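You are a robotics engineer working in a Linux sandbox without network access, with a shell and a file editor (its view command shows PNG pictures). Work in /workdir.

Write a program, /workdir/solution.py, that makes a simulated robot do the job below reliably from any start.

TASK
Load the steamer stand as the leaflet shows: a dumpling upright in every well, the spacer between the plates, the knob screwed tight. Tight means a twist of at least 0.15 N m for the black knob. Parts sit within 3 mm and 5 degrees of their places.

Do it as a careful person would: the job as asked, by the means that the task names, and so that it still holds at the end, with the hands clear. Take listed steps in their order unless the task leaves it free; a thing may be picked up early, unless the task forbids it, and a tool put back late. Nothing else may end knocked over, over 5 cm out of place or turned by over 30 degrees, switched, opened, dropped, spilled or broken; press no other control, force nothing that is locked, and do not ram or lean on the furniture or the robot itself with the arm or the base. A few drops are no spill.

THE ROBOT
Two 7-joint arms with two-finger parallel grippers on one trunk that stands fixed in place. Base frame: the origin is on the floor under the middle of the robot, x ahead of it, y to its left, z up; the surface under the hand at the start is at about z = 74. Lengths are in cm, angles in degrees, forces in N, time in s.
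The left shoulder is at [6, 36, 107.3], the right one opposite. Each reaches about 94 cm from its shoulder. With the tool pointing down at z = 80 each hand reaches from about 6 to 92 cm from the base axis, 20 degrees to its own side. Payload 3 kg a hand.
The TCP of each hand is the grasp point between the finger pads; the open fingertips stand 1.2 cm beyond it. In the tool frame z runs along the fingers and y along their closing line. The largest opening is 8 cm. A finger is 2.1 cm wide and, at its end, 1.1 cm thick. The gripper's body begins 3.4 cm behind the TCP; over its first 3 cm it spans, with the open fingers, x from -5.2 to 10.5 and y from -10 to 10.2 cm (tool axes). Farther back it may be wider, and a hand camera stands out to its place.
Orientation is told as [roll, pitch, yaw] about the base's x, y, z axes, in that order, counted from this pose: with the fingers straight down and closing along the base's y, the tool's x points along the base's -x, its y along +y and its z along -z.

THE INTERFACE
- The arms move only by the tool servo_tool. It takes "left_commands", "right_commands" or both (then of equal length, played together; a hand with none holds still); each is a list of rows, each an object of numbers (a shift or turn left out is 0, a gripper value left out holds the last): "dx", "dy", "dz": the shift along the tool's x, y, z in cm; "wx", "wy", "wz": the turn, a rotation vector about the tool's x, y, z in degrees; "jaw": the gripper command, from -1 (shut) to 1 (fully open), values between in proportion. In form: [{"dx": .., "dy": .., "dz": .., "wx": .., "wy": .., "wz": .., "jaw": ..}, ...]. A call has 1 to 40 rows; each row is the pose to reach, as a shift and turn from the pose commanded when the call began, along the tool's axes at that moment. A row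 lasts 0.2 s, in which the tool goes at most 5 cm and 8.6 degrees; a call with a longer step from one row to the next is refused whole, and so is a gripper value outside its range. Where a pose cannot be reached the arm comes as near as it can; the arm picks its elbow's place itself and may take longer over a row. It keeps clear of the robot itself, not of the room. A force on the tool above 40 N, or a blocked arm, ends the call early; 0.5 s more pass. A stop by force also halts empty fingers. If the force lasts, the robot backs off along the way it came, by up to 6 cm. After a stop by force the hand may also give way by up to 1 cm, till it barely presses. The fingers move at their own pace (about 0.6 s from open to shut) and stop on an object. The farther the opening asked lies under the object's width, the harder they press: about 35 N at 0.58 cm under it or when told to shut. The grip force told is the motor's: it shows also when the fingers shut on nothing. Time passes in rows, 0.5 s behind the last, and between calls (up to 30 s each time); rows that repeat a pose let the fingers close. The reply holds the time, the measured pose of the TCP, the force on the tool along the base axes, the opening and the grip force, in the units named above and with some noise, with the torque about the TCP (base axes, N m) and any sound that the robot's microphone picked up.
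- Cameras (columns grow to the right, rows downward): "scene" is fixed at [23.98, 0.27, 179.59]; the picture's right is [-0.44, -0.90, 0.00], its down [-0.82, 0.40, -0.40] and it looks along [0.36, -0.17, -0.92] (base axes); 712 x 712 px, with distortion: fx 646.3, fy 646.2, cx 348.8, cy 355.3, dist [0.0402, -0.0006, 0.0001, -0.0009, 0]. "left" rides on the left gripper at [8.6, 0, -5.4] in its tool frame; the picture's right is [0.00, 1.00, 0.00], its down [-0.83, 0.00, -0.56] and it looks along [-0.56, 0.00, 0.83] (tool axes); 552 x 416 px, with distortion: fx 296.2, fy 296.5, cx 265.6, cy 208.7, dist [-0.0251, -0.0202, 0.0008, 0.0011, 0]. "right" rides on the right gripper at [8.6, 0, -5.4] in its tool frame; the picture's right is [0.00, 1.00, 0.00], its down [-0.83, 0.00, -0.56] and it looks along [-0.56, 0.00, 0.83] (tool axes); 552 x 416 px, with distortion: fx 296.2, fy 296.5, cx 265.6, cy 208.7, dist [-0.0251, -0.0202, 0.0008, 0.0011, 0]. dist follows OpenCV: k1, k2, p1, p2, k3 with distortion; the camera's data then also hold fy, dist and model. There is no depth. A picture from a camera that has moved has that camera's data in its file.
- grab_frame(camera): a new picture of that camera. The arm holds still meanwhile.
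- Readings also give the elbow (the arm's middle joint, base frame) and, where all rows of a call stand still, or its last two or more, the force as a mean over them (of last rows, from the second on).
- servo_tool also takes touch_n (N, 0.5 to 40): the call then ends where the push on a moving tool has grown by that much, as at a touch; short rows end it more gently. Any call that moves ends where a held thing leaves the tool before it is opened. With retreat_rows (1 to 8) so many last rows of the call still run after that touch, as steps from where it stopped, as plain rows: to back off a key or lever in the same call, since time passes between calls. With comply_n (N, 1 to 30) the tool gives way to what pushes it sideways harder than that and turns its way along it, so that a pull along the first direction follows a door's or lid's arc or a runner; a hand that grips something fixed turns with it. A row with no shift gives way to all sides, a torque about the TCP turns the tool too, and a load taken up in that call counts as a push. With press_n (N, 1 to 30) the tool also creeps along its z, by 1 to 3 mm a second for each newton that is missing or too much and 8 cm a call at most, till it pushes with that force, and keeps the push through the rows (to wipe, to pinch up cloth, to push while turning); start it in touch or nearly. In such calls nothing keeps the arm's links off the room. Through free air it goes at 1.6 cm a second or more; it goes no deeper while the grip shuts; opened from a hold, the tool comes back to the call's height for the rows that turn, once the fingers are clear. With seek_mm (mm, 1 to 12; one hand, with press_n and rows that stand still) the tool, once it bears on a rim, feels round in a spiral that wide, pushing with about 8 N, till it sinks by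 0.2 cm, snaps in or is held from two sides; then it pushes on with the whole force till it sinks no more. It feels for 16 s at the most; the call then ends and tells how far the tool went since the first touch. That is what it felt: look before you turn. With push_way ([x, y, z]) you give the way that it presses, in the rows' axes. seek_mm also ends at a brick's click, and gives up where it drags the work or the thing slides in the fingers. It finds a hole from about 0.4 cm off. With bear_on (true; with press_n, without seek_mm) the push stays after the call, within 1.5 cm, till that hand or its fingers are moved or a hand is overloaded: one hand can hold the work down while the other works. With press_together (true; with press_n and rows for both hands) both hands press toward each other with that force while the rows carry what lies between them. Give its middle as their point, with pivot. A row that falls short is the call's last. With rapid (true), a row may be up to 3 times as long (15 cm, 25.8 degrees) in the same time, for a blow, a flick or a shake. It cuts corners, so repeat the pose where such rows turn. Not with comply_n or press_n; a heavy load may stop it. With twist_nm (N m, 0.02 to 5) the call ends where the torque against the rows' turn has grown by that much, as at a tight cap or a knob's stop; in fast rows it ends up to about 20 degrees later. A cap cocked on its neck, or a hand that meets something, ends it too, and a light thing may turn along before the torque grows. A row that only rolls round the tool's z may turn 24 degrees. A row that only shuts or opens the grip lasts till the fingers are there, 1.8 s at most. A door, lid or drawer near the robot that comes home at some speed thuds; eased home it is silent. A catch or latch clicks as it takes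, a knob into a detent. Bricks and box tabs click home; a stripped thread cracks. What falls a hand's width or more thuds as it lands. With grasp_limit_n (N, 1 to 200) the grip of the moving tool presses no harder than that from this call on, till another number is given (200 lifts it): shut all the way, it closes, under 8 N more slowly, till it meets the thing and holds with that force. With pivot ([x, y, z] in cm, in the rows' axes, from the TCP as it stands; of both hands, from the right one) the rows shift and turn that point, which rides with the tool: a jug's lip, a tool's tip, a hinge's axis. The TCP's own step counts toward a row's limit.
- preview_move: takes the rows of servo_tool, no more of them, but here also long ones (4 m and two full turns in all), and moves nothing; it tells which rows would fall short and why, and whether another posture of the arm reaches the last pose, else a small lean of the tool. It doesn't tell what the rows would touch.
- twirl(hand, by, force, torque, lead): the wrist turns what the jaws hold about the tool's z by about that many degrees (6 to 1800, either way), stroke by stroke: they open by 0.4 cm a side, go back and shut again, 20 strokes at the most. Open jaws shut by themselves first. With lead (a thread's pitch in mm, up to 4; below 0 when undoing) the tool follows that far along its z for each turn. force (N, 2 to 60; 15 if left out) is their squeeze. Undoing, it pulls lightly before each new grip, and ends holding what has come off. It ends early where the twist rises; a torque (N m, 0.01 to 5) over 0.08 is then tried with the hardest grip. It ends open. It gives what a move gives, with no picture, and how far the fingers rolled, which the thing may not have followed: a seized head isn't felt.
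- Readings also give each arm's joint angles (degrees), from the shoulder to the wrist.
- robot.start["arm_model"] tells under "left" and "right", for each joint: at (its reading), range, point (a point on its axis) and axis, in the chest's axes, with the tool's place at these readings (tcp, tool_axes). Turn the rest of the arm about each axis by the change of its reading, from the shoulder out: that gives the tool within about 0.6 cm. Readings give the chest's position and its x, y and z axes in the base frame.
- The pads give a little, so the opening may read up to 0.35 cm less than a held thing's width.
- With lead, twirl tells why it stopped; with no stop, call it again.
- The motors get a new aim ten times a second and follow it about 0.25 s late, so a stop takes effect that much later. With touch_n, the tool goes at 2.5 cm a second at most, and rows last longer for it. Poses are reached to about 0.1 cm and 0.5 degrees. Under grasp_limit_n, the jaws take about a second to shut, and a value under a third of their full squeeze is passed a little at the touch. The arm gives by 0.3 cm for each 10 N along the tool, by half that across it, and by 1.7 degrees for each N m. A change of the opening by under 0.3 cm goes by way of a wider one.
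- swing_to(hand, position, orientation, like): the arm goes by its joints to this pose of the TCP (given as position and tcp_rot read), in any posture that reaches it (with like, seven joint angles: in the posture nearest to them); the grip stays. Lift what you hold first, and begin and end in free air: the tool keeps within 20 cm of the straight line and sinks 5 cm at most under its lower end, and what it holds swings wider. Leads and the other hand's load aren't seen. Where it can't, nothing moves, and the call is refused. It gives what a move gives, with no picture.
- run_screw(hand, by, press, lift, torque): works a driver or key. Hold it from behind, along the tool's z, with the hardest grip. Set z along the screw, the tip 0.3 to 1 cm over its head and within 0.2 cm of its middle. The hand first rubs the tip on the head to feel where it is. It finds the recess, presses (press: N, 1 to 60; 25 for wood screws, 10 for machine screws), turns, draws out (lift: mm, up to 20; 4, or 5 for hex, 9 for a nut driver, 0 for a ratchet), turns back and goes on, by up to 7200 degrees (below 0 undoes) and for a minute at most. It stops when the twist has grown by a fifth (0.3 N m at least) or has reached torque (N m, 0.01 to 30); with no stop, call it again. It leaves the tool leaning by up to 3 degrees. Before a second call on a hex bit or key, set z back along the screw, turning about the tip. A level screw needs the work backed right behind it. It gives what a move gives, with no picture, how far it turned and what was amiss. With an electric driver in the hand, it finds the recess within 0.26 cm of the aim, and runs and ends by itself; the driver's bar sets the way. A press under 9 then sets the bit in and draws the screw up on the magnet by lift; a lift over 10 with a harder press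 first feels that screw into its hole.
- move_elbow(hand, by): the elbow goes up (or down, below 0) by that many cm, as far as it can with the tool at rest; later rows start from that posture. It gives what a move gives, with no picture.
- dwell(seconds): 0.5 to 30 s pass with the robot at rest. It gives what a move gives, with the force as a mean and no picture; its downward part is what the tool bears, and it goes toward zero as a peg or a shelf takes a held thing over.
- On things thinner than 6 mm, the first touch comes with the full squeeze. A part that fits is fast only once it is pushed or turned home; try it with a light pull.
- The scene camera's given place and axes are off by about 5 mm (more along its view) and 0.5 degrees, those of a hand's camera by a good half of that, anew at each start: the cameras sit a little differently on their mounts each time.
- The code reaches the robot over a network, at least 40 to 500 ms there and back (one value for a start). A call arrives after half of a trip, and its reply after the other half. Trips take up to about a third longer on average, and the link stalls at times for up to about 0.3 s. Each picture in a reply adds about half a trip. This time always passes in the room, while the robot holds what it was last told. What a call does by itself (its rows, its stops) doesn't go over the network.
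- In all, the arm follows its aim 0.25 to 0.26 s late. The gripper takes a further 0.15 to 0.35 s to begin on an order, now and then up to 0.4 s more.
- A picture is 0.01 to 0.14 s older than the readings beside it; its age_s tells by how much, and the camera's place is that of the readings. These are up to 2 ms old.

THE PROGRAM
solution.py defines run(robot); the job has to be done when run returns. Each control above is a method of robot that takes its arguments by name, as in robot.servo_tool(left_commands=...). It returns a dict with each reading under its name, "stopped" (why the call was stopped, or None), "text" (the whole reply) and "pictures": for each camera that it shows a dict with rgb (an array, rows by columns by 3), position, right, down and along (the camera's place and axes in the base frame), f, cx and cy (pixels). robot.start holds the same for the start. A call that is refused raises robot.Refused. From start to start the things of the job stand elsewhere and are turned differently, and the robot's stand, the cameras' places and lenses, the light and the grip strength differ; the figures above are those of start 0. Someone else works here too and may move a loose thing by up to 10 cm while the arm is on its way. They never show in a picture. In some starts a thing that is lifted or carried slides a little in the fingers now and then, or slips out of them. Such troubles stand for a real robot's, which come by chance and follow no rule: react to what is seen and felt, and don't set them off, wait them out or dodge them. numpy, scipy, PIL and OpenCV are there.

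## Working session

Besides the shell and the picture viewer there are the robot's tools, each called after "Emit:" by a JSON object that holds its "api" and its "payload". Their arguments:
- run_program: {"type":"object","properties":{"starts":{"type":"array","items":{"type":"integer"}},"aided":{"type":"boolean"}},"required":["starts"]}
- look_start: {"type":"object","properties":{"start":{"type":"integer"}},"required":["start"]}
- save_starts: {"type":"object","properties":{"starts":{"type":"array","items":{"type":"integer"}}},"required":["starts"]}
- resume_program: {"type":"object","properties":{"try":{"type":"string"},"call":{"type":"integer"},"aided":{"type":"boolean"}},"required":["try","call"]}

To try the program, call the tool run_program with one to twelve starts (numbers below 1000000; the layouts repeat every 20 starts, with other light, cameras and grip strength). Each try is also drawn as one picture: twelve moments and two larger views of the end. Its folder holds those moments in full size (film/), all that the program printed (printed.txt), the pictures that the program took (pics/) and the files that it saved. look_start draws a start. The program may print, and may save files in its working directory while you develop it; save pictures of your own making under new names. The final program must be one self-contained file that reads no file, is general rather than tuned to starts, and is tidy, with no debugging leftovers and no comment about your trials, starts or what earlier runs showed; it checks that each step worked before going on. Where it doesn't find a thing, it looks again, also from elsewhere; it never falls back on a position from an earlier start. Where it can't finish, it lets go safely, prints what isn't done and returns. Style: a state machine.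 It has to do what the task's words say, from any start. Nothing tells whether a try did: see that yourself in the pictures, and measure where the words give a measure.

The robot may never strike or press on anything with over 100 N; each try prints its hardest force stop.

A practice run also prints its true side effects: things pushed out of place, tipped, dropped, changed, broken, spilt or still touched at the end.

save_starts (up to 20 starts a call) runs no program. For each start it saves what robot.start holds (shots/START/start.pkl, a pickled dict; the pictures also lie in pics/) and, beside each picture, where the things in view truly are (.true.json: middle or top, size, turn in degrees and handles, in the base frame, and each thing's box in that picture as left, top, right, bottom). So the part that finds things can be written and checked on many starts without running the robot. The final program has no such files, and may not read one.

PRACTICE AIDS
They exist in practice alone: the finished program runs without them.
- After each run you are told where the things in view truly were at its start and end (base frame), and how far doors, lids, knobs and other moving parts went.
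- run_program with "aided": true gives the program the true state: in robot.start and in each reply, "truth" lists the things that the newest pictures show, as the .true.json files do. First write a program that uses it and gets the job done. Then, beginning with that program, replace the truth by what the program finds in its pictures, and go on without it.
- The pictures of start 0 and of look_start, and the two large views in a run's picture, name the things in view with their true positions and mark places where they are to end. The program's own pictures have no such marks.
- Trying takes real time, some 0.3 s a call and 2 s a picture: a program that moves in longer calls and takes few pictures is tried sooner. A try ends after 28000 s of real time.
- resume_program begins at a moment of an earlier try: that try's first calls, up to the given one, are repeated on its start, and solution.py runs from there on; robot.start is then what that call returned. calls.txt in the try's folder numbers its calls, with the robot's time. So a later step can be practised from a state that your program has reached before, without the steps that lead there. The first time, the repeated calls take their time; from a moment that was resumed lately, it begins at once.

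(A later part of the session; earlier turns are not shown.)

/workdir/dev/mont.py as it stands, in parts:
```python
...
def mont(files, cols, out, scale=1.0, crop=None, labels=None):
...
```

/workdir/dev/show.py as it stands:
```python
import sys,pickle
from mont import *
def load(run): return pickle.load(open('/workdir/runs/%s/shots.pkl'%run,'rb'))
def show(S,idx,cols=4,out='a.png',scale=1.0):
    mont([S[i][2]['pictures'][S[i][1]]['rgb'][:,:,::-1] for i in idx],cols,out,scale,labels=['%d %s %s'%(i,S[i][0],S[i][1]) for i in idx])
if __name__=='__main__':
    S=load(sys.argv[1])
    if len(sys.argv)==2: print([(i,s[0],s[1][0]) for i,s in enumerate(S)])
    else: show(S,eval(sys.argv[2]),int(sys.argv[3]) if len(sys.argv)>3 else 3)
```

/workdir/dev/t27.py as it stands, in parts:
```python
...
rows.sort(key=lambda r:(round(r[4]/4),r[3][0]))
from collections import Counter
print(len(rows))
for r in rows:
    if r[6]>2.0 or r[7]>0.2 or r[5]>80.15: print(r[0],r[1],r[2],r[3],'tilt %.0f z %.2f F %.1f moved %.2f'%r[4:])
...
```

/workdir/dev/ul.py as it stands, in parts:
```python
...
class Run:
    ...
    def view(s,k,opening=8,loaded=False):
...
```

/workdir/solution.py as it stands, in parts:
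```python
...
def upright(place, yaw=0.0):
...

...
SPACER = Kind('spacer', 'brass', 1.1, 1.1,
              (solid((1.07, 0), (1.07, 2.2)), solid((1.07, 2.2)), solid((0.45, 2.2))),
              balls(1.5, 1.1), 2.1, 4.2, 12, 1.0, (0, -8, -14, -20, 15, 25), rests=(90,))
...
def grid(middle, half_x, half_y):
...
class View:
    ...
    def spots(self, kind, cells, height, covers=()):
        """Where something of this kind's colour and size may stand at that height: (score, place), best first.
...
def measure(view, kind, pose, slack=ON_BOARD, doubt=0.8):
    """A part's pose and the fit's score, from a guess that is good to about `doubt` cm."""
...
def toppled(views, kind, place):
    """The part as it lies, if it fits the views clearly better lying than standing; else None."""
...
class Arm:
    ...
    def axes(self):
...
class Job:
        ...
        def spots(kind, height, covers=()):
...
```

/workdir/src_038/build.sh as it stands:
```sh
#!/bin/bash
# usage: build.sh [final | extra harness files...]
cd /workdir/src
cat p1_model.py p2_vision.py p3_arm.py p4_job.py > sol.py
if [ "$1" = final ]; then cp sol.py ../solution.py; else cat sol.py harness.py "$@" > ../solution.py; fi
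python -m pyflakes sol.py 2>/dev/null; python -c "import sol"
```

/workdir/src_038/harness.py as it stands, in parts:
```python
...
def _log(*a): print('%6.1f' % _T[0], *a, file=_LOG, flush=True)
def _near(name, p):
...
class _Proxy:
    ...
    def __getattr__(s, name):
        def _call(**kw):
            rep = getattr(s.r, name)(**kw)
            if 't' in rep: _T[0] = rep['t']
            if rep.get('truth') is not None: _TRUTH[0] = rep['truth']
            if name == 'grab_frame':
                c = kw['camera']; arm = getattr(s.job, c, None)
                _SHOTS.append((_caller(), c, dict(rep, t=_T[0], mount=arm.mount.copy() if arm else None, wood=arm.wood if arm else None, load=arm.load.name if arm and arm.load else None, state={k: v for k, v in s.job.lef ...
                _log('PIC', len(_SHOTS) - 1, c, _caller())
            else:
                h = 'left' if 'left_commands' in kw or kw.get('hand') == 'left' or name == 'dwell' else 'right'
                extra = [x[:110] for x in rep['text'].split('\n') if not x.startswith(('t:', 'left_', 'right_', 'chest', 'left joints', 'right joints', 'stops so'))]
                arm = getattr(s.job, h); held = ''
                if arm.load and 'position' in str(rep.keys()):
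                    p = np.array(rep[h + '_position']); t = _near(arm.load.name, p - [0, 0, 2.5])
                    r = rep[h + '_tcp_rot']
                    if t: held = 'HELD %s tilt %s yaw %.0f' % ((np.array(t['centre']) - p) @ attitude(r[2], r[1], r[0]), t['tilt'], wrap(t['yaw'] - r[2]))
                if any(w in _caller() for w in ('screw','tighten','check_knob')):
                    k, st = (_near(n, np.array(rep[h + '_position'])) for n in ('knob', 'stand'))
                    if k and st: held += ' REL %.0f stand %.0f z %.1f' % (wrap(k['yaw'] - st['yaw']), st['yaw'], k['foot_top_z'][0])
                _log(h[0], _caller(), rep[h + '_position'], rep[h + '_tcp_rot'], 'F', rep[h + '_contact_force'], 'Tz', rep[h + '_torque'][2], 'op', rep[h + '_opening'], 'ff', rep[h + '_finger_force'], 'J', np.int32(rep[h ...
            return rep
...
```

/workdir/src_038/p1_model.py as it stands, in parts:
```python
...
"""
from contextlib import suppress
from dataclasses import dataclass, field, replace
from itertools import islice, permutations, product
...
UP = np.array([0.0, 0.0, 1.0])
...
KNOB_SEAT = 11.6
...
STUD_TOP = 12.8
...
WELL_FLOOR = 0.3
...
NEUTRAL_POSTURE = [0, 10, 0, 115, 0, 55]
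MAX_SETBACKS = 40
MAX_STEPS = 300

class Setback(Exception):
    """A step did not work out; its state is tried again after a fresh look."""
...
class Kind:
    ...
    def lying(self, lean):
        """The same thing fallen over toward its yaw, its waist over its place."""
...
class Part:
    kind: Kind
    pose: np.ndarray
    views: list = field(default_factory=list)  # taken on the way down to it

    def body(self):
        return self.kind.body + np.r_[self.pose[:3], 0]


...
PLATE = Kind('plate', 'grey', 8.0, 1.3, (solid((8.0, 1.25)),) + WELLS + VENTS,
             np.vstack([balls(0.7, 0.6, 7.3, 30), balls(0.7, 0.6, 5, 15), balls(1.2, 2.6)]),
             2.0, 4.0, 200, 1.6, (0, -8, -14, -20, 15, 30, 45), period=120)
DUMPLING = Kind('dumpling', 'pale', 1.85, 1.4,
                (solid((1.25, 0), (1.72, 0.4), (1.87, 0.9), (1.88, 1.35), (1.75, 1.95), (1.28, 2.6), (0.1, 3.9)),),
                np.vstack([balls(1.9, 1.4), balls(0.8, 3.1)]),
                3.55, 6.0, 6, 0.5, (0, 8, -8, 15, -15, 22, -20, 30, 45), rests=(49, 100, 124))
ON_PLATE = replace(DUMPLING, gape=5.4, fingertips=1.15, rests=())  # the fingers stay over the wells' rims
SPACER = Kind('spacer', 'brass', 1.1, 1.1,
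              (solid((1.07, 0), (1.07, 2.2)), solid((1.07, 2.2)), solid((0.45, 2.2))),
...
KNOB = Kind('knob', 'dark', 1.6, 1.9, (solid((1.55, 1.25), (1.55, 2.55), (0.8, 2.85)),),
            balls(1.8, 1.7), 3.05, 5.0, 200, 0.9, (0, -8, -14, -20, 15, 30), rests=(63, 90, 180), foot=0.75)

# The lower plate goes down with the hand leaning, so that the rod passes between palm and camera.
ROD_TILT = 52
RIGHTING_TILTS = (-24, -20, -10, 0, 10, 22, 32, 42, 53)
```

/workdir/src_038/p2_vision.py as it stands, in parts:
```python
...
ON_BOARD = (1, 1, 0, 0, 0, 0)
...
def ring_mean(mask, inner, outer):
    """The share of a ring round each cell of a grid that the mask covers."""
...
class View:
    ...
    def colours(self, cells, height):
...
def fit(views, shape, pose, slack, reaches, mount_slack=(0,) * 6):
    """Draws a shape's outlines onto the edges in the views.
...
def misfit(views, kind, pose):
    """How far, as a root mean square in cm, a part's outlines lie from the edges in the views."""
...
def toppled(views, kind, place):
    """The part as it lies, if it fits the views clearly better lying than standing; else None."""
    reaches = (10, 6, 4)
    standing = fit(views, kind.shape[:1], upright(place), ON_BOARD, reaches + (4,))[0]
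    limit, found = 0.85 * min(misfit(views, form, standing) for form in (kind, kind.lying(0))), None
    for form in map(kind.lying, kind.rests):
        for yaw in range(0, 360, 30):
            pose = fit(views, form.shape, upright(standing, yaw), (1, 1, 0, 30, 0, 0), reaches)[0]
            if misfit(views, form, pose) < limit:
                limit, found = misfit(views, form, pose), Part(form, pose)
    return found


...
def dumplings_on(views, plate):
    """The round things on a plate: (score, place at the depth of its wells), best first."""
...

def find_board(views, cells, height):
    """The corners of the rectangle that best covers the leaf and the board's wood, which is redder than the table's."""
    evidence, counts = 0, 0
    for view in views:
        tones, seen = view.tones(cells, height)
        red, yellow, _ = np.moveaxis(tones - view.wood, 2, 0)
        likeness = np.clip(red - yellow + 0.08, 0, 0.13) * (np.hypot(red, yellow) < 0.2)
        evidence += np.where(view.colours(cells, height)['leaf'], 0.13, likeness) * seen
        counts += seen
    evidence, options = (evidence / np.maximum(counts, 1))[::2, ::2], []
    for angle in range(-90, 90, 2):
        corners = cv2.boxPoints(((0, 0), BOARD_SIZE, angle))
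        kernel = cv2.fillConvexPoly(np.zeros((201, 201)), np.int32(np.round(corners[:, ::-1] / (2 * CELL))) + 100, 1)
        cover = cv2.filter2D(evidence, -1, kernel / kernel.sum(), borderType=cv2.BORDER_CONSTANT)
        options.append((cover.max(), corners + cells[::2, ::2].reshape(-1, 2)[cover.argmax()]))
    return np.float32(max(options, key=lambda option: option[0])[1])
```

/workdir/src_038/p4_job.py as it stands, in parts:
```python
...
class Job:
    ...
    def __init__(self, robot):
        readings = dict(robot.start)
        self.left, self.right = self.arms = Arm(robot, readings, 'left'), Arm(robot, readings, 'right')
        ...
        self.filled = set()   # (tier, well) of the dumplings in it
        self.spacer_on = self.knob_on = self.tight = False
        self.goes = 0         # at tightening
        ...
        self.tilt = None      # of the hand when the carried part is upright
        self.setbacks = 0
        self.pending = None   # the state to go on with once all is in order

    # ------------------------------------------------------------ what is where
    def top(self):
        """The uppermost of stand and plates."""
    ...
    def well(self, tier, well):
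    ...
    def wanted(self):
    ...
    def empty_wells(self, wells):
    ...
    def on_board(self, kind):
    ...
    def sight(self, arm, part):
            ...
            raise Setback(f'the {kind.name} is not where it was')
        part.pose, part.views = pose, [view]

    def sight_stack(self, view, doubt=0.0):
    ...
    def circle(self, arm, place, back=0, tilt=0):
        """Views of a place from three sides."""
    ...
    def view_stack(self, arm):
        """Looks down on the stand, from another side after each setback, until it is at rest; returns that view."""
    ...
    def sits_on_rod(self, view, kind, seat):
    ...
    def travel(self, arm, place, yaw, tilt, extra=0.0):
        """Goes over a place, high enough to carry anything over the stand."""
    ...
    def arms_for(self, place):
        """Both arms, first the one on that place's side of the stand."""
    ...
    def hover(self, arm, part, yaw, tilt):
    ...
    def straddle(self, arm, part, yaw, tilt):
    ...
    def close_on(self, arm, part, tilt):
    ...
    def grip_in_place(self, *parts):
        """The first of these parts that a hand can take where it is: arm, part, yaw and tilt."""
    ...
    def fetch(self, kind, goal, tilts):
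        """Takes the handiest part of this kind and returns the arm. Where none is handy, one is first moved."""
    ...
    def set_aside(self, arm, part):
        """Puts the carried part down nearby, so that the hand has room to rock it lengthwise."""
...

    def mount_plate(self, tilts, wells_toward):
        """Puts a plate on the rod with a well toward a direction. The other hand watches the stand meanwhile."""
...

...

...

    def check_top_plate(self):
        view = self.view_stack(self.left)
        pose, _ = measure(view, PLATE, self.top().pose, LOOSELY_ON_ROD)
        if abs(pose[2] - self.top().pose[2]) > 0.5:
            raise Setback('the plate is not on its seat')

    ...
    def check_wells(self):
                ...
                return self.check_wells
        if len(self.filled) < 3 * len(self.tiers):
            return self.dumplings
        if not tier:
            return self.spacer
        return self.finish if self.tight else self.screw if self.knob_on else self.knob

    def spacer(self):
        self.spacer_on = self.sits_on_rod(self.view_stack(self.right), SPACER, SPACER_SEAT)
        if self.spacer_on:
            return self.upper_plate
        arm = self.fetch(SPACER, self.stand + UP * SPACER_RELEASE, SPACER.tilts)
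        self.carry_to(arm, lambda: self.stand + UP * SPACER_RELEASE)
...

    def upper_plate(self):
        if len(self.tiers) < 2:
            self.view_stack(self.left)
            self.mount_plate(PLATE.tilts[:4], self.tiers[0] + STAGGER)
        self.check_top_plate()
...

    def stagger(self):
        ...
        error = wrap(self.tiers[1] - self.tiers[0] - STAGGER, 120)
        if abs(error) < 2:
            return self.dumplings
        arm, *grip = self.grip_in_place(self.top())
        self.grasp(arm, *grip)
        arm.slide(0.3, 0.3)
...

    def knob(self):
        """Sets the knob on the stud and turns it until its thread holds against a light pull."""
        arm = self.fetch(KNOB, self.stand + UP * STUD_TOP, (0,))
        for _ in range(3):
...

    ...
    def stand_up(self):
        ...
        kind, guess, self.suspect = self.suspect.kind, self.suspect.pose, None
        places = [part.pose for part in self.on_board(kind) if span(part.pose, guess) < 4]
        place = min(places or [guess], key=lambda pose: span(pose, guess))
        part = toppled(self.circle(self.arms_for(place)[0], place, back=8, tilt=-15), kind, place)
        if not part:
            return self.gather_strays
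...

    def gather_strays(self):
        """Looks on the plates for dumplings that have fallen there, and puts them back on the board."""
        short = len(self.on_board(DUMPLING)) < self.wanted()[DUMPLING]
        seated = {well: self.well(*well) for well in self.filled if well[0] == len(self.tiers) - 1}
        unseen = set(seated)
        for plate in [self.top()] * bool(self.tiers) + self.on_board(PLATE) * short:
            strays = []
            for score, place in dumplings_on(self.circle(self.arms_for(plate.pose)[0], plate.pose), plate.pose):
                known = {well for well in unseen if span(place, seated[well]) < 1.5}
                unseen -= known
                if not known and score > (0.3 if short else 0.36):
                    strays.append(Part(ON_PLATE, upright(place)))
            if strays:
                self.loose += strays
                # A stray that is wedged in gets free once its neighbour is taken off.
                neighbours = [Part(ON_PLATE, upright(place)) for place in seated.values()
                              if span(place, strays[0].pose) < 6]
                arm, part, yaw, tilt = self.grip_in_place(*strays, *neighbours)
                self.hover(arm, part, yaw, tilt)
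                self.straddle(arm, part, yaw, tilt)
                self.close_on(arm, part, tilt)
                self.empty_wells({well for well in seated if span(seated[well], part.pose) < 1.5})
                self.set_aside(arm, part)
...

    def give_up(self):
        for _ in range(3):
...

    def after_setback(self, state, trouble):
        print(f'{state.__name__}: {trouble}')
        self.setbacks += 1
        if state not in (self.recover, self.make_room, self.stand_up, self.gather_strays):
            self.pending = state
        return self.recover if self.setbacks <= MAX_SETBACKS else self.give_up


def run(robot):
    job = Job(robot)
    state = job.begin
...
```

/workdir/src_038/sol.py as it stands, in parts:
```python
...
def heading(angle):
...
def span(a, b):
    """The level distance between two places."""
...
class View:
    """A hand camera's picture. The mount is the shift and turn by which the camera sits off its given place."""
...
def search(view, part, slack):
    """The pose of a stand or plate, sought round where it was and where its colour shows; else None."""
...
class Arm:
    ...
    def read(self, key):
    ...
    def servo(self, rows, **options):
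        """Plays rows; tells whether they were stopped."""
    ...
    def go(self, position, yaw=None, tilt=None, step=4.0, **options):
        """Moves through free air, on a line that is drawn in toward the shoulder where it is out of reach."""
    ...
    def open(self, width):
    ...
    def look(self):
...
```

View /workdir/dev/a.png

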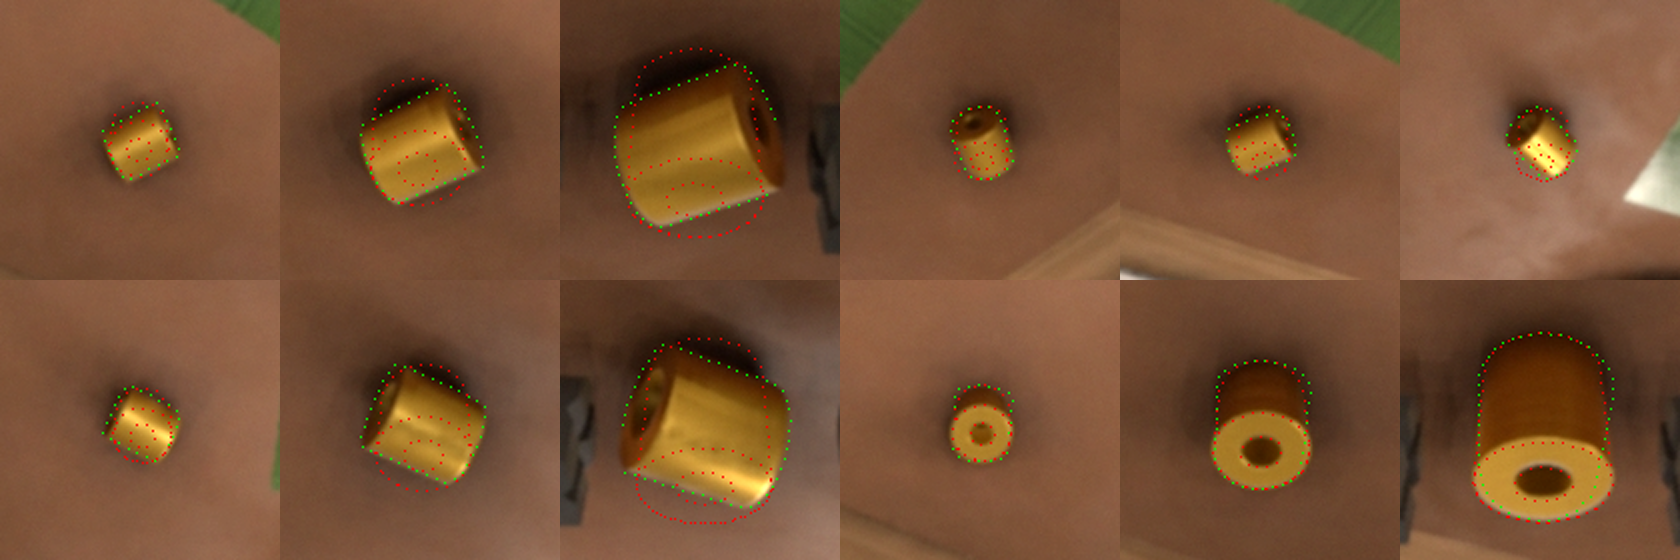

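```bash
cd /workdir/dev; cat > t51.py <<'E'
from ul import *
R=Run('038_start314',(55.1,11.9))
for ks,op in (((269,271,275),4.2),((291,294,300),8),((314,316,320),4.2)):
  V=[R.view(k,op) for k in ks]
  place=V[0].spots(SPACER,grid((70,-4),8,8),R.level)[0][1]
  for d in ([0,0,0],[.25,0,0],[0,.25,0],[-.25,-.25,0],[.5,.5,0]):
    p,s=measure(V[0],SPACER,upright(place+d)); p2,s2=measure(V[1],SPACER,p); p3,s3=measure(V[2],SPACER,p2)
    t=toppled(V,SPACER,p2)
    print(ks,p[:2],p2[:2],p3[:2],np.array([s,s2,s3]),t and t.pose)
for k in (280,283,287,291,294,300,305,311,314,316,320,324,337):
    v=R.view(k); print(k,v.place,v.axes[:,2])
E
python t51.py; cd ../runs/038_start314; sed -n 246,300p calls.txt | awk '{printf "%s:%s:%s ", $1,$2,substr($4,1,5)}'; diff solution.py /workdir/solution.py && echo same
```

```text
right [55.11 11.85 75.05  0.    0.    0.  ] [-0.05  0.17  0.31  0.23 -0.02 -0.28] 0.9647058823529412
left [55.14 11.89 75.1   0.    0.    0.  ] [ 0.18  0.3  -0.39  0.07 -0.06  0.23] 0.961038961038961
(269, 271, 275) [68.85 -3.97] [68.65 -4.09] [68.4  -4.24] [0.57 0.58 0.64] [ 68.95  -3.69  75.07 326.09   0.     0.  ]
(269, 271, 275) [68.88 -3.98] [68.64 -4.09] [68.39 -4.24] [0.54 0.62 0.63] [ 68.94  -3.68  75.07 325.16   0.     0.  ]
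(269, 271, 275) [69.14 -3.47] [68.84 -3.87] [68.46 -4.2 ] [0.54 0.7  0.51] [ 68.95  -3.68  75.07 145.84   0.     0.  ]
(269, 271, 275) [68.85 -3.99] [68.63 -4.09] [68.39 -4.23] [0.61 0.57 0.63] [ 68.95  -3.69  75.07 145.69   0.     0.  ]
(269, 271, 275) [69.14 -3.46] [68.84 -3.87] [68.45 -4.21] [0.52 0.68 0.47] [ 68.95  -3.69  75.07 326.16   0.     0.  ]
(291, 294, 300) [68.96 -3.42] [68.56 -4.16] [68.99 -4.03] [0.42 0.47 0.41] [ 69.    -3.66  75.07 144.12   0.     0.  ]
(291, 294, 300) [68.97 -3.4 ] [68.54 -4.2 ] [68.95 -4.03] [0.44 0.53 0.5 ] [ 69.01  -3.64  75.07 323.89   0.     0.  ]
(291, 294, 300) [68.94 -3.41] [68.63 -4.11] [69. -4.] [0.51 0.42 0.49] [ 69.01  -3.66  75.07 143.05   0.     0.  ]
(291, 294, 300) [68.95 -3.43] [68.54 -4.18] [68.94 -4.06] [0.42 0.47 0.48] [ 69.01  -3.65  75.07 322.78   0.     0.  ]
(291, 294, 300) [69.07 -3.29] [68.88 -3.77] [69. -4.] [0.44 0.41 0.49] [ 69.02  -3.66  75.07 322.87   0.     0.  ]
(314, 316, 320) [68.81 -3.94] [68.75 -4.26] [68.73 -4.44] [0.54 0.52 0.5 ] None
(314, 316, 320) [68.88 -3.73] [68.76 -4.25] [68.7 -4.5] [0.43 0.53 0.47] None
(314, 316, 320) [68.99 -3.6 ] [68.77 -4.2 ] [68.81 -4.28] [0.41 0.5  0.49] [ 69.03  -3.77  75.07 148.72   0.     0.  ]
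(314, 316, 320) [68.76 -3.93] [68.75 -4.29] [68.7  -4.58] [0.46 0.53 0.52] None
(314, 316, 320) [69.12 -3.41] [68.97 -3.81] [68.9  -4.13] [0.39 0.51 0.59] [ 69.02  -3.77  75.07 328.35   0.     0.  ]
280 [ 44.53  25.74 119.81] [ 0.41  0.   -0.91]
283 [ 44.67 -26.08 120.09] [ 0.4  -0.   -0.92]
287 [ 48.94   9.49 102.54] [ 0.39  0.13 -0.91]
291 [58.12 10.1  94.45] [ 0.46 -0.61 -0.65]
294 [ 53.01 -12.    94.52] [ 0.68  0.34 -0.65]
300 [ 73.98 -21.1   94.53] [-0.21  0.73 -0.65]
305 [47.93 16.79 98.07] [ 0.45 -0.32 -0.83]
311 [ 58.79   6.31 102.42] [-0.23  0.34 -0.91]
314 [ 68.42 -12.56  98.03] [ 0.03  0.56 -0.83]
316 [ 68.29 -12.58  87.69] [ 0.03  0.56 -0.82]
320 [ 68.28 -12.89  82.7 ] [ 0.03  0.56 -0.83]
324 [54.12  2.92 97.86] [ 0.06  0.56 -0.83]
337 [ 54.4    5.29 102.4 ] [ 0.04  0.41 -0.91]
246:542.9:servo 247:546.4:servo 248:546.9:grab_ 249:548.7:servo 250:552.4:servo 251:553.0:grab_ 252:554.8:servo 253:558.6:servo 254:560.5:servo 255:563.0:swing 256:565.0:servo 257:565.4:grab_ 258:568.4:servo 259:571.7:servo 260:574.9:servo 261:575.3:grab_ 262:579.3:servo 263:579.7:grab_ 264:583.7:servo 265:584.1:grab_ 266:587.5:servo 267:587.9:grab_ 268:594.0:servo 269:596.5:servo 270:596.9:grab_ 271:599.9:servo 272:600.3:grab_ 273:603.8:servo 274:605.1:servo 275:605.5:grab_ 276:609.4:servo 277:612.1:servo 278:614.9:servo 279:615.3:grab_ 280:618.4:servo 281:619.7:servo 282:621.1:servo 283:622.4:servo 284:625.6:servo 285:627.7:servo 286:638.2:servo 287:639.6:servo 288:641.1:servo 289:643.3:servo 290:645.0:servo 291:645.5:grab_ 292:650.6:servo 293:653.4:servo 294:653.9:grab_ 295:655.7:servo 296:658.0:servo 297:658.5:grab_ 298:662.1:servo 299:662.5:grab_ 300:664.7:servo same
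```

```bash
cd /workdir/dev; grep -l toppled t*.py; cat > t52.py <<'E'
# collect view sets for the toppled test from harness runs
import sys,glob,pickle; sys.path.insert(0,'/workdir/src')
from sol import *
from show import load
import collections
out=[]
for r in sorted(glob.glob('../runs/0[23]*')):
    run=r.split('/')[-1]
    if not 26<=int(run[:3])<=37: continue
    try: S=load(run)
    except Exception: continue
    names=[s[0] for s in S]
    i=0
    while i<len(S)-2:
        trio=None
        if names[i].endswith('sight/look') and 'grasp' in names[i+1] and 'grasp' in names[i+2]: trio='grasp'
        elif all('stand_up/circle' in n for n in names[i:i+3]): trio='circle'
        elif run.startswith('026') and all(n.endswith('look') and '_truth' not in n for n in names[i:i+3]) and 'cal' not in names[i] and 'table' not in names[i]: trio='026'
        if trio:
            out.append((run,i,trio)); i+=3
        else: i+=1
print(collections.Counter((o[0][:3],o[2]) for o in out))
S=load('026_start1'); print([s[0] for s in S][18:60])
pickle.dump(out,open('t52.pkl','wb'))
E
python t52.py; cat ../runs/03[0-47]*/log.txt ../runs/02[7-9]*/log.txt | grep "MEAS grasp" | grep -v plate | python -c "
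import sys,re,collections,numpy as np
D=collections.defaultdict(list)
for l in sys.stdin:
    m=re.search(r'grasp (\w+) .*score ([\d.]+).*tilt (\S+)',l)
    if m and m[3]!='None': D[m[1],float(m[3])>20].append(float(m[2]))
for k,v in D.items(): print(k,len(v),np.percentile(v,[0,1,5,25,50,75,95,100]).round(2))
"
```

```text
t51.py
Counter({('032', 'grasp'): 136, ('034', 'grasp'): 102, ('031', 'grasp'): 79, ('031', 'circle'): 52, ('037', 'grasp'): 48, ('032', 'circle'): 2})
('dumpling', False) 756 [0.02 0.55 0.63 0.71 0.77 0.88 1.   1.  ]
('spacer', False) 98 [0.86 0.86 0.91 0.97 0.98 0.99 1.   1.  ]
('knob', False) 78 [0.72 0.73 0.76 0.81 0.88 0.93 0.97 0.98]
('dumpling', True) 144 [0.4  0.45 0.5  0.6  0.71 0.85 0.95 1.  ]Traceback (most recent call last):
  File "/workdir/dev/t52.py", line 23, in <module>
    S=load('026_start1'); print([s[0] for s in S][18:60])
  File "/workdir/dev/show.py", line 3, in load
    def load(run): return pickle.load(open('/workdir/runs/%s/shots.pkl'%run,'rb'))
                                      ~~~~^^^^^^^^^^^^^^^^^^^^^^^^^^^^^^^^^^^^^^^
FileNotFoundError: [Errno 2] No such file or directory: '/workdir/runs/026_start1/shots.pkl'
```

```bash
cd /workdir/dev; sed -i "/026_start1/d" t52.py; python t52.py; cat > t53.py <<'E'
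import sys,glob,pickle,collections,time; sys.path.insert(0,'/workdir/src')
from sol import *
from show import load
def mk(s):
    r=s[2]; return View(r['pictures'][s[1]],r['mount'],r['wood'],r['state'][s[1]+'_opening'],False)
sets=[]
for run,i,trio in pickle.load(open('t52.pkl','rb')):
    if not sets or cur!=run: S=load(run); cur=run
    V=[mk(s) for s in S[i:i+3]]
    T=[t for t in S[i+2][2].get('truth') or [] if 'tilt' in t and t['name'].split()[-1] in('dumpling','spacer','knob')]
    if not T: continue
    h=S[i][1]
    if trio=='grasp': c=np.array(S[i+2][2]['state'][h+'_position'])
    else:
        r=S[i+1][2]['state']; c=np.array(r[h+'_position'])+8*heading(r[h+'_tcp_rot'][2])
    t=min(T,key=lambda t:span(t['centre'],c))
    if span(t['centre'],c)>2.5 or t['centre'][2]>78: continue
    sets.append((run,i,trio,t['name'].split()[-1],t['tilt'],np.r_[t['centre'][:2],75.0],[(v.lens,v.mount,v.wood,v.opening) for v in V]))
print(collections.Counter((s[2],s[3],s[4]>20) for s in sets))
pickle.dump(sets,open('t53.pkl','wb'))
E
python t53.py; ls -la t53.pkl; python - <<'E'
import glob,cv2
from mont import mont
fs=sorted(glob.glob('/workdir/runs/038_start311/pics/*.png'),key=lambda f:int(f.split('/')[-1].split('_')[0]))[-30:]
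mont(fs,6,'a.png',0.5,labels=[f.split('/')[-1][:-4] for f in fs])
E
```

```text
Counter({('032', 'grasp'): 136, ('034', 'grasp'): 102, ('031', 'grasp'): 79, ('031', 'circle'): 52, ('037', 'grasp'): 48, ('032', 'circle'): 2})
Counter({('grasp', 'dumpling', False): 218, ('circle', 'dumpling', True): 42, ('grasp', 'spacer', False): 35, ('grasp', 'knob', False): 27, ('circle', 'dumpling', False): 12, ('grasp', 'dumpling', True): 9})
-rw-r--r-- 1 agent agent 709511001 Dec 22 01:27 t53.pkl
```

View /workdir/dev/a.png

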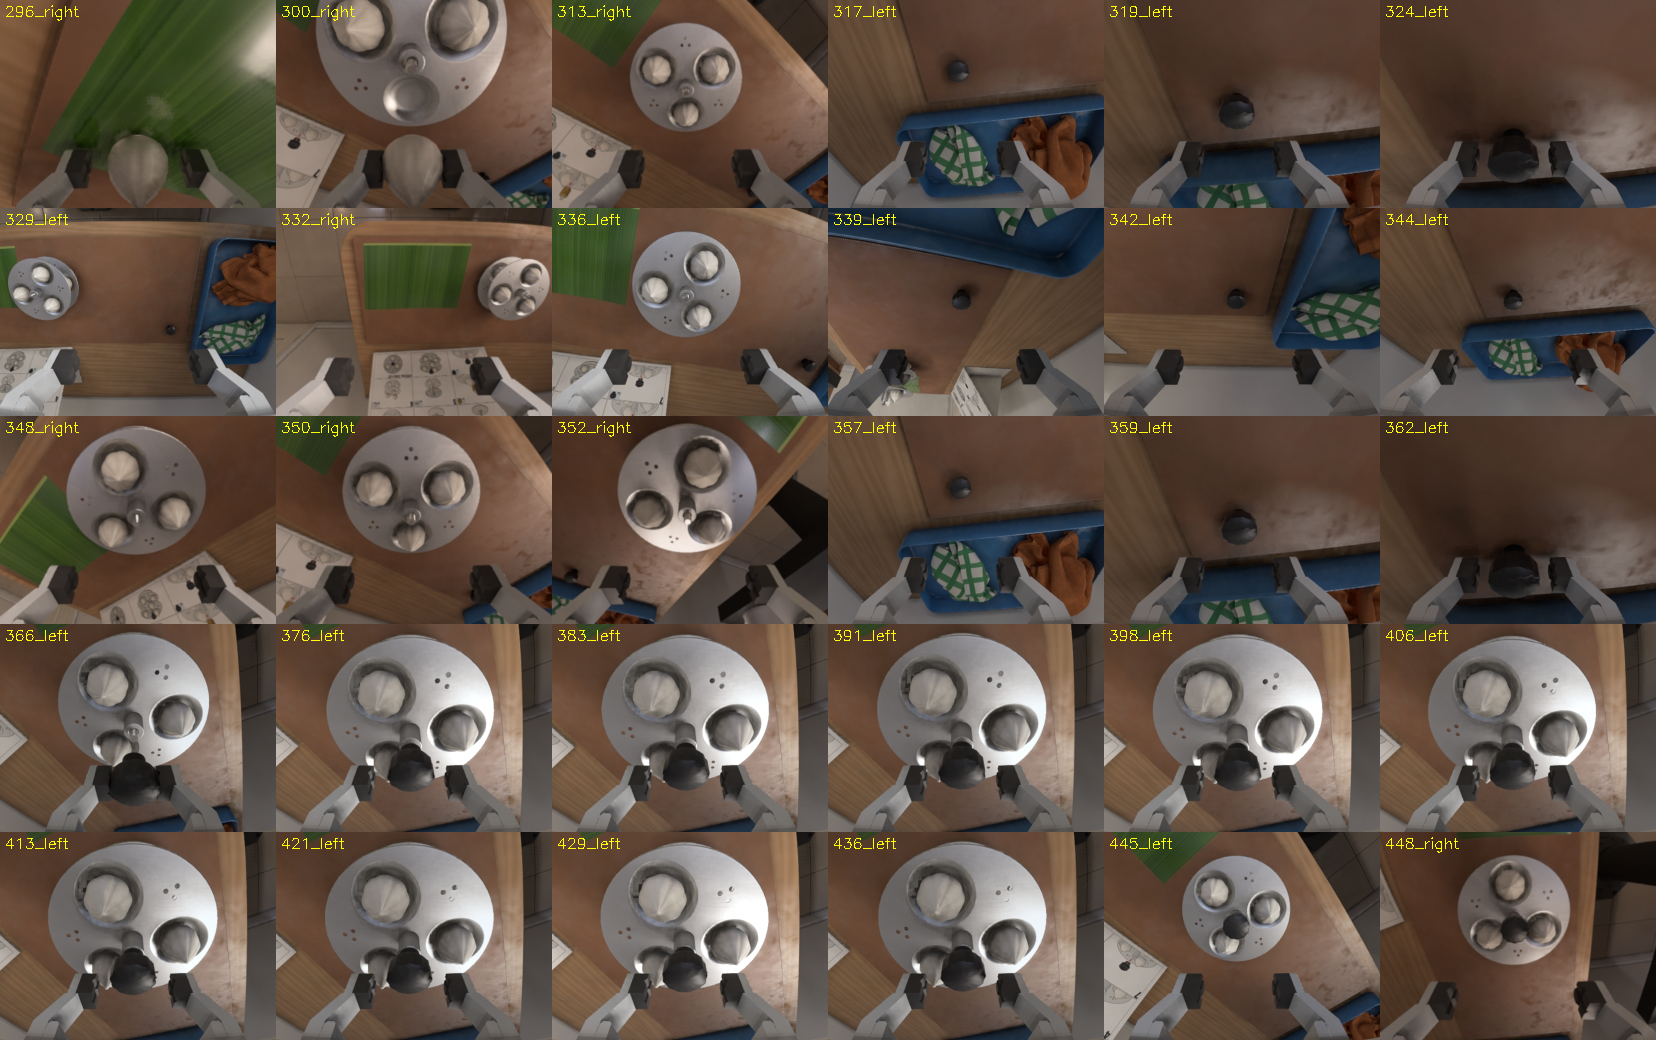

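```bash
cd /workdir/dev; cat > t54.py <<'E'
from ul import *
import pickle,collections,time
K={'dumpling':DUMPLING,'spacer':SPACER,'knob':KNOB}
def ratio(views,kind,place,reaches):
    standing = fit(views, kind.shape[:1], upright(place), ON_BOARD, reaches + (4,))[0]
    a=min(misfit(views, form, standing) for form in (kind, kind.lying(0)))
    b=min(misfit(views,form,fit(views, form.shape, upright(standing, yaw), (1, 1, 0, 30, 0, 0), reaches)[0]) for form in map(kind.lying, kind.rests) for yaw in range(0,360,30))
    return b/a
RS=((10,6,4),(20,10,6,4))
if sys.argv[1]=='0':
  R=Run('038_start314',(55.1,11.9))
  V=[R.view(k,4.2) for k in (314,316,320)]
  for p in ([68.75,-4.26],[68.7,-4.6],[69.4,-3.2],[68.4,-3.5]): print([round(ratio(V,SPACER,np.r_[p,R.level],r),2) for r in RS])
  R=Run('038_start311',(56,2))
  for ks in ((317,319,324),(339,342,344),(357,359,362),(339,342,344,357,359,362)):
    V=[R.view(k,8 if 330<k<350 else 5) for k in ks]; print(ks,[round(ratio(V,KNOB,np.r_[71.8,38.7,R.level],r),2) for r in RS])
sets=pickle.load(open('t53.pkl','rb')); D=collections.defaultdict(list); rng=np.random.default_rng(0)
sets=[s for n,s in enumerate(sets) if s[3]!='dumpling' or s[4]>20 or s[2]=='circle' or n%4==0]
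for run,i,trio,name,tilt,c,vs in sets[int(sys.argv[1])::2]:
    V=[View(*v,False) for v in vs]; p=c+(0.5 if tilt>20 else 0.1)*heading(rng.uniform(0,360))
    D[trio,name,tilt>20].append([ratio(V,K[name],p,r) for r in RS])
pickle.dump(dict(D),open('t54_%s.pkl'%sys.argv[1],'wb'))
E
export OMP_NUM_THREADS=1; time (python t54.py 0 & python t54.py 1; wait); python - <<'E'
import pickle,numpy as np
A,B=(pickle.load(open('t54_%d.pkl'%i,'rb')) for i in (0,1))
for k in A:
    v=np.array(A[k]+B.get(k,[])); print(k,len(v)); print(np.percentile(v,[0,5,25,50,75,95,100],axis=0).T.round(2),(v<.85).sum(0))
E
```

```text
right [55.11 11.85 75.05  0.    0.    0.  ] [-0.05  0.17  0.31  0.23 -0.02 -0.28] 0.9647058823529412
left [55.14 11.89 75.1   0.    0.    0.  ] [ 0.18  0.3  -0.39  0.07 -0.06  0.23] 0.961038961038961
[np.float64(1.03), np.float64(0.7)]
[np.float64(0.93), np.float64(0.74)]
[np.float64(0.71), np.float64(0.57)]
[np.float64(0.51), np.float64(0.51)]
right [56.01  2.04 74.99  0.    0.    0.  ] [-0.29 -0.01  0.57 -0.09  0.32  0.37] 0.9367088607594937
left [56.    2.02 75.03  0.    0.    0.  ] [-0.04  0.42 -0.16 -0.04 -0.03  0.26] 0.9759036144578314
(317, 319, 324) [np.float64(0.87), np.float64(0.87)]
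(339, 342, 344) [np.float64(1.85), np.float64(1.77)]
(357, 359, 362) [np.float64(0.9), np.float64(0.87)]
(339, 342, 344, 357, 359, 362) [np.float64(1.45), np.float64(1.38)]
('grasp', 'dumpling', False) 49
[[2.36 2.58 3.25 3.58 3.83 4.23 4.46]
 [2.41 2.6  3.31 3.6  3.85 4.33 4.49]] [0 0]
('grasp', 'spacer', False) 35
[[1.38 1.44 1.67 1.9  2.18 2.5  2.55]
 [1.33 1.38 1.68 1.93 2.1  2.43 2.5 ]] [0 0]
('circle', 'dumpling', True) 42
[[0.16 0.2  0.23 0.3  0.41 0.49 0.55]
 [0.16 0.2  0.23 0.3  0.39 0.48 0.54]] [42 42]
('grasp', 'knob', False) 27
[[0.92 0.95 1.05 1.12 1.2  1.34 1.37]
 [0.92 0.94 1.04 1.12 1.2  1.33 1.36]] [0 0]
('grasp', 'dumpling', True) 9
[[0.13 0.13 0.22 0.27 0.48 0.51 0.51]
 [0.18 0.2  0.24 0.48 0.5  0.52 0.52]] [9 9]
('circle', 'dumpling', False) 12
[[1.71 2.21 3.08 3.63 4.05 4.4  4.67]
 [1.56 2.13 3.18 3.63 4.02 4.48 4.7 ]] [0 0]
real	4m15.675s
user	7m45.322s
sys	0m1.423s
```

```bash
cd /workdir/src; rm -f ../dev/t53.pkl; python - <<'E'
import re
def sub(f,a,b,n=1):
    s=open(f).read(); assert s.count(a)>=1 and (n==0 or s.count(a)==n),(f,a,s.count(a)); open(f,'w').write(s.replace(a,b))
m,v,j='p1_model.py','p2_vision.py','p4_job.py'
sub(m,"ON_PLATE = replace(DUMPLING, gape=5.4, fingertips=1.15, rests=())  # the fingers stay over the wells' rims\n","")
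sub(m,"rests=(63, 90, 180), foot=0.75)\n","""rests=(63, 90, 180), foot=0.75)
# On a plate a part's place is at the depth of the wells, and the fingers stay over their rims.
ON_PLATE = {kind: replace(kind, gape=gape, squeeze=min(kind.squeeze, 12), fingertips=1.15, tilts=DUMPLING.tilts, rests=())
            for kind, gape in ((DUMPLING, 5.4), (SPACER, 4.0), (KNOB, 4.8))}
""".replace("squeeze=min(kind.squeeze, 12), fingertips=1.15, tilts=DUMPLING.tilts, rests=())","squeeze=6, fingertips=1.15, tilts=DUMPLING.tilts, rests=())"))
sub(m,"MAX_SETBACKS = 40\n","MAX_SETBACKS = 14  # at any one stage of the loading\n")
sub(m,"from contextlib import suppress\n","from collections import Counter\nfrom contextlib import suppress\n")
sub(v,"reaches = (10, 6, 4)\n","reaches = (20, 10, 6, 4)\n")
sub(v,"def find_board(",'''def lumps_on(views, plate, kind):
    """Where a spacer or a knob lies on a plate, as a list of one place at the depth of its wells or of none."""
    cells, height = grid(plate, 9, 9), plate[2] + PLATE.waist + 1.2
    out = np.linalg.norm(cells - plate[:2], axis=2)
    shares = np.mean([ring_mean(view.colours(cells, height)[kind.colour], 0, kind.radius) for view in views], axis=0)
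    shares = cv2.GaussianBlur(shares, (0, 0), 1.5) * ((out > 2) & (out < PLATE.radius))
    return [np.r_[cells.reshape(-1, 2)[shares.argmax()], plate[2] + WELL_FLOOR]] * bool(shares.max() > 0.6)


def find_board(''')
s=open(j).read(); s=s.replace('ON_PLATE','ON_PLATE[DUMPLING]'); open(j,'w').write(s)
sub(j,"        part.pose, part.views = pose, [view]\n","        part.pose, part.views = pose, part.views + [view]\n")
sub(m,"# taken on the way down to it","# of it, since it was last spotted")
sub(j,"self.spacer_on = self.knob_on = self.tight = False","self.spacer_on = self.staggered = self.knob_on = self.tight = False")
sub(j,"        self.setbacks = 0\n","        self.setbacks = 0\n        self.stuck = Counter()  # the setbacks, by the number of parts still to be loaded\n")
sub(j,"""        if len(self.filled) < 3 * len(self.tiers):
            return self.dumplings
        if not tier:
            return self.spacer
""","""        if len(self.filled) == 3 and not self.staggered:
            return self.upper_plate if self.spacer_on else self.spacer
        if len(self.filled) < 6:
            return self.dumplings
""")
sub(j,"""        if self.spacer_on:
            return self.upper_plate
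""","""        if self.spacer_on:
            return self.check_wells
""")
sub(j,"""        if len(self.tiers) < 2:
            self.view_stack(self.left)
            self.mount_plate(PLATE""","""        self.view_stack(self.left)
        if len(self.tiers) < 2:
            self.mount_plate(PLATE""")
sub(j,"""        if abs(error) < 2:
            return self.dumplings
""","""        if abs(error) < 2:
            self.staggered = True
            return self.dumplings
""")
sub(j,"""        arm = self.fetch(KNOB, self.stand""","""        if not self.on_board(KNOB) and self.sits_on_rod(self.view_stack(self.left), KNOB, (KNOB_SEAT + STUD_TOP) / 2):
            self.knob_on = True
            return self.screw
        arm = self.fetch(KNOB, self.stand""")
sub(j,"""        places = [part.pose for part in self.on_board(kind) if span(part.pose, guess) < 4]
        place = min(places or [guess], key=lambda pose: span(pose, guess))
        part = toppled(self.circle(self.arms_for(place)[0], place, back=8, tilt=-15), kind, place)
""","""        near = [part for part in self.on_board(kind) if span(part.pose, guess) < 4]
        spotted = min(near or [Part(kind, guess)], key=lambda part: span(part.pose, guess))
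        spotted.views = self.circle(self.arms_for(spotted.pose)[0], spotted.pose, back=8, tilt=-15)
        part = toppled(spotted.views, kind, spotted.pose)
""")
s=open(j).read(); a=s.index("    def gather_strays(self):"); b=s.index("    def give_up(self):")
s=s[:a]+'''    def gather_strays(self):
        """Looks on the plates for small parts that have fallen there, and puts them back on the board."""
        short = [kind for kind in ON_PLATE if len(self.on_board(kind)) < self.wanted()[kind]]
        seated = {well: self.well(*well) for well in self.filled if well[0] == len(self.tiers) - 1}
        unseen = set(seated)
        for plate in [self.top()] * bool(self.tiers) + self.on_board(PLATE) * bool(short):
            views = self.circle(self.arms_for(plate.pose)[0], plate.pose)
            strays = [Part(ON_PLATE[kind], upright(place)) for kind in short if kind is not DUMPLING
                      for place in lumps_on(views, plate.pose, kind)]
            for score, place in dumplings_on(views, plate.pose):
                known = {well for well in unseen if span(place, seated[well]) < 1.5}
                unseen -= known
                if (not known and score > (0.3 if DUMPLING in short else 0.36)
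                        and all(span(place, stray.pose) > 2 for stray in strays)):
                    strays.append(Part(ON_PLATE[DUMPLING], upright(place)))
            if strays:
                self.take_off(strays, seated)
                return self.recover
        self.empty_wells(unseen)
        return self.recover if unseen else self.pending

'''+s[b:]
s=s.replace('''    def mount_plate(self, tilts''','''    def take_off(self, strays, seated):
        """Moves one stray from a plate to the board; where all are wedged in, a seated dumpling beside them."""
        self.loose += strays
        neighbours = [Part(ON_PLATE[DUMPLING], upright(place)) for place in seated.values()
                      if span(place, strays[0].pose) < 6]
        arm, part, yaw, tilt = self.grip_in_place(*strays, *neighbours)
        self.hover(arm, part, yaw, tilt)
        self.straddle(arm, part, yaw, tilt)
        self.close_on(arm, part, tilt)
        self.empty_wells({well for well in seated if span(seated[well], part.pose) < 1.5})
        self.set_aside(arm, part)
        self.suspect = Part(next(kind for kind in ON_PLATE if ON_PLATE[kind] is part.kind), upright(self.origin))

    def mount_plate(self, tilts''')
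open(j,'w').write(s)
sub(j,"""        self.setbacks += 1
        if state not in (self.recover, self.make_room, self.stand_up, self.gather_strays):
            self.pending = state
        return self.recover if self.setbacks <= MAX_SETBACKS else self.give_up
""","""        self.setbacks += 1
        self.stuck[sum(self.wanted().values())] += 1
        if state == self.upper_plate and len(self.tiers) < 2:
            self.pending = self.check_wells
        elif state not in (self.recover, self.make_room, self.stand_up, self.gather_strays):
            self.pending = state
        return self.recover if max(self.stuck.values()) <= MAX_SETBACKS else self.give_up
""")
E
cat > x_lump.py <<'E'

# experiment: the spacer and the knob fall onto the stack
MAX_SETBACKS = 7
_lo = lumps_on
def lumps_on(views, plate, kind):
    out = _lo(views, plate, kind); t = _near(kind.name, plate)
    _SHOTS[-1][2]['lump'] = (plate.copy(), kind.name)
    _log('   LUMP', kind.name, out, t and (t['centre'], t['tilt']))
    return out
def _hook(job):
    normal=job.carry_to; count=Counter(); rng=[None]
    def carry_to(arm,goal_of,yaws=None):
        if rng[0] is None: rng[0]=np.random.default_rng(int(abs(job.stand[0]*100)))
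        kind=arm.load
        if kind in (SPACER,KNOB):
            count[kind]+=1
            if count[kind]<=2:
                tier=len(job.tiers)-1
                if count[kind]==1: spot=job.stand+rng[0].uniform(2.5,6.5)*heading(rng[0].uniform(0,360))
                else: spot=job.stand+rng[0].uniform(1.0,2.0)*heading(rng[0].uniform(0,360))
                job.travel(arm,spot,arm.yaw,0)
                arm.go(arm.position-UP*(1.5 if count[kind]==2 else 0))
                arm.open(6); arm.servo([{}]*5); arm.look()
                t=_near(kind.name,job.stand); _log('LANDED',kind.name,t and (np.array(t['centre'])-job.stand,t['tilt']))
                print('landed',kind.name,t and (np.array(t['centre'])-job.stand,t['tilt']))
                raise Setback('forced drop')
        return normal(arm,goal_of,yaws)
    job.carry_to=carry_to
E
./build.sh x_lump.py; awk 'length>120' sol.py; df -h /workdir | tail -1
```

```text
/dev/vda        252G  7.8G   74G  10% /
```

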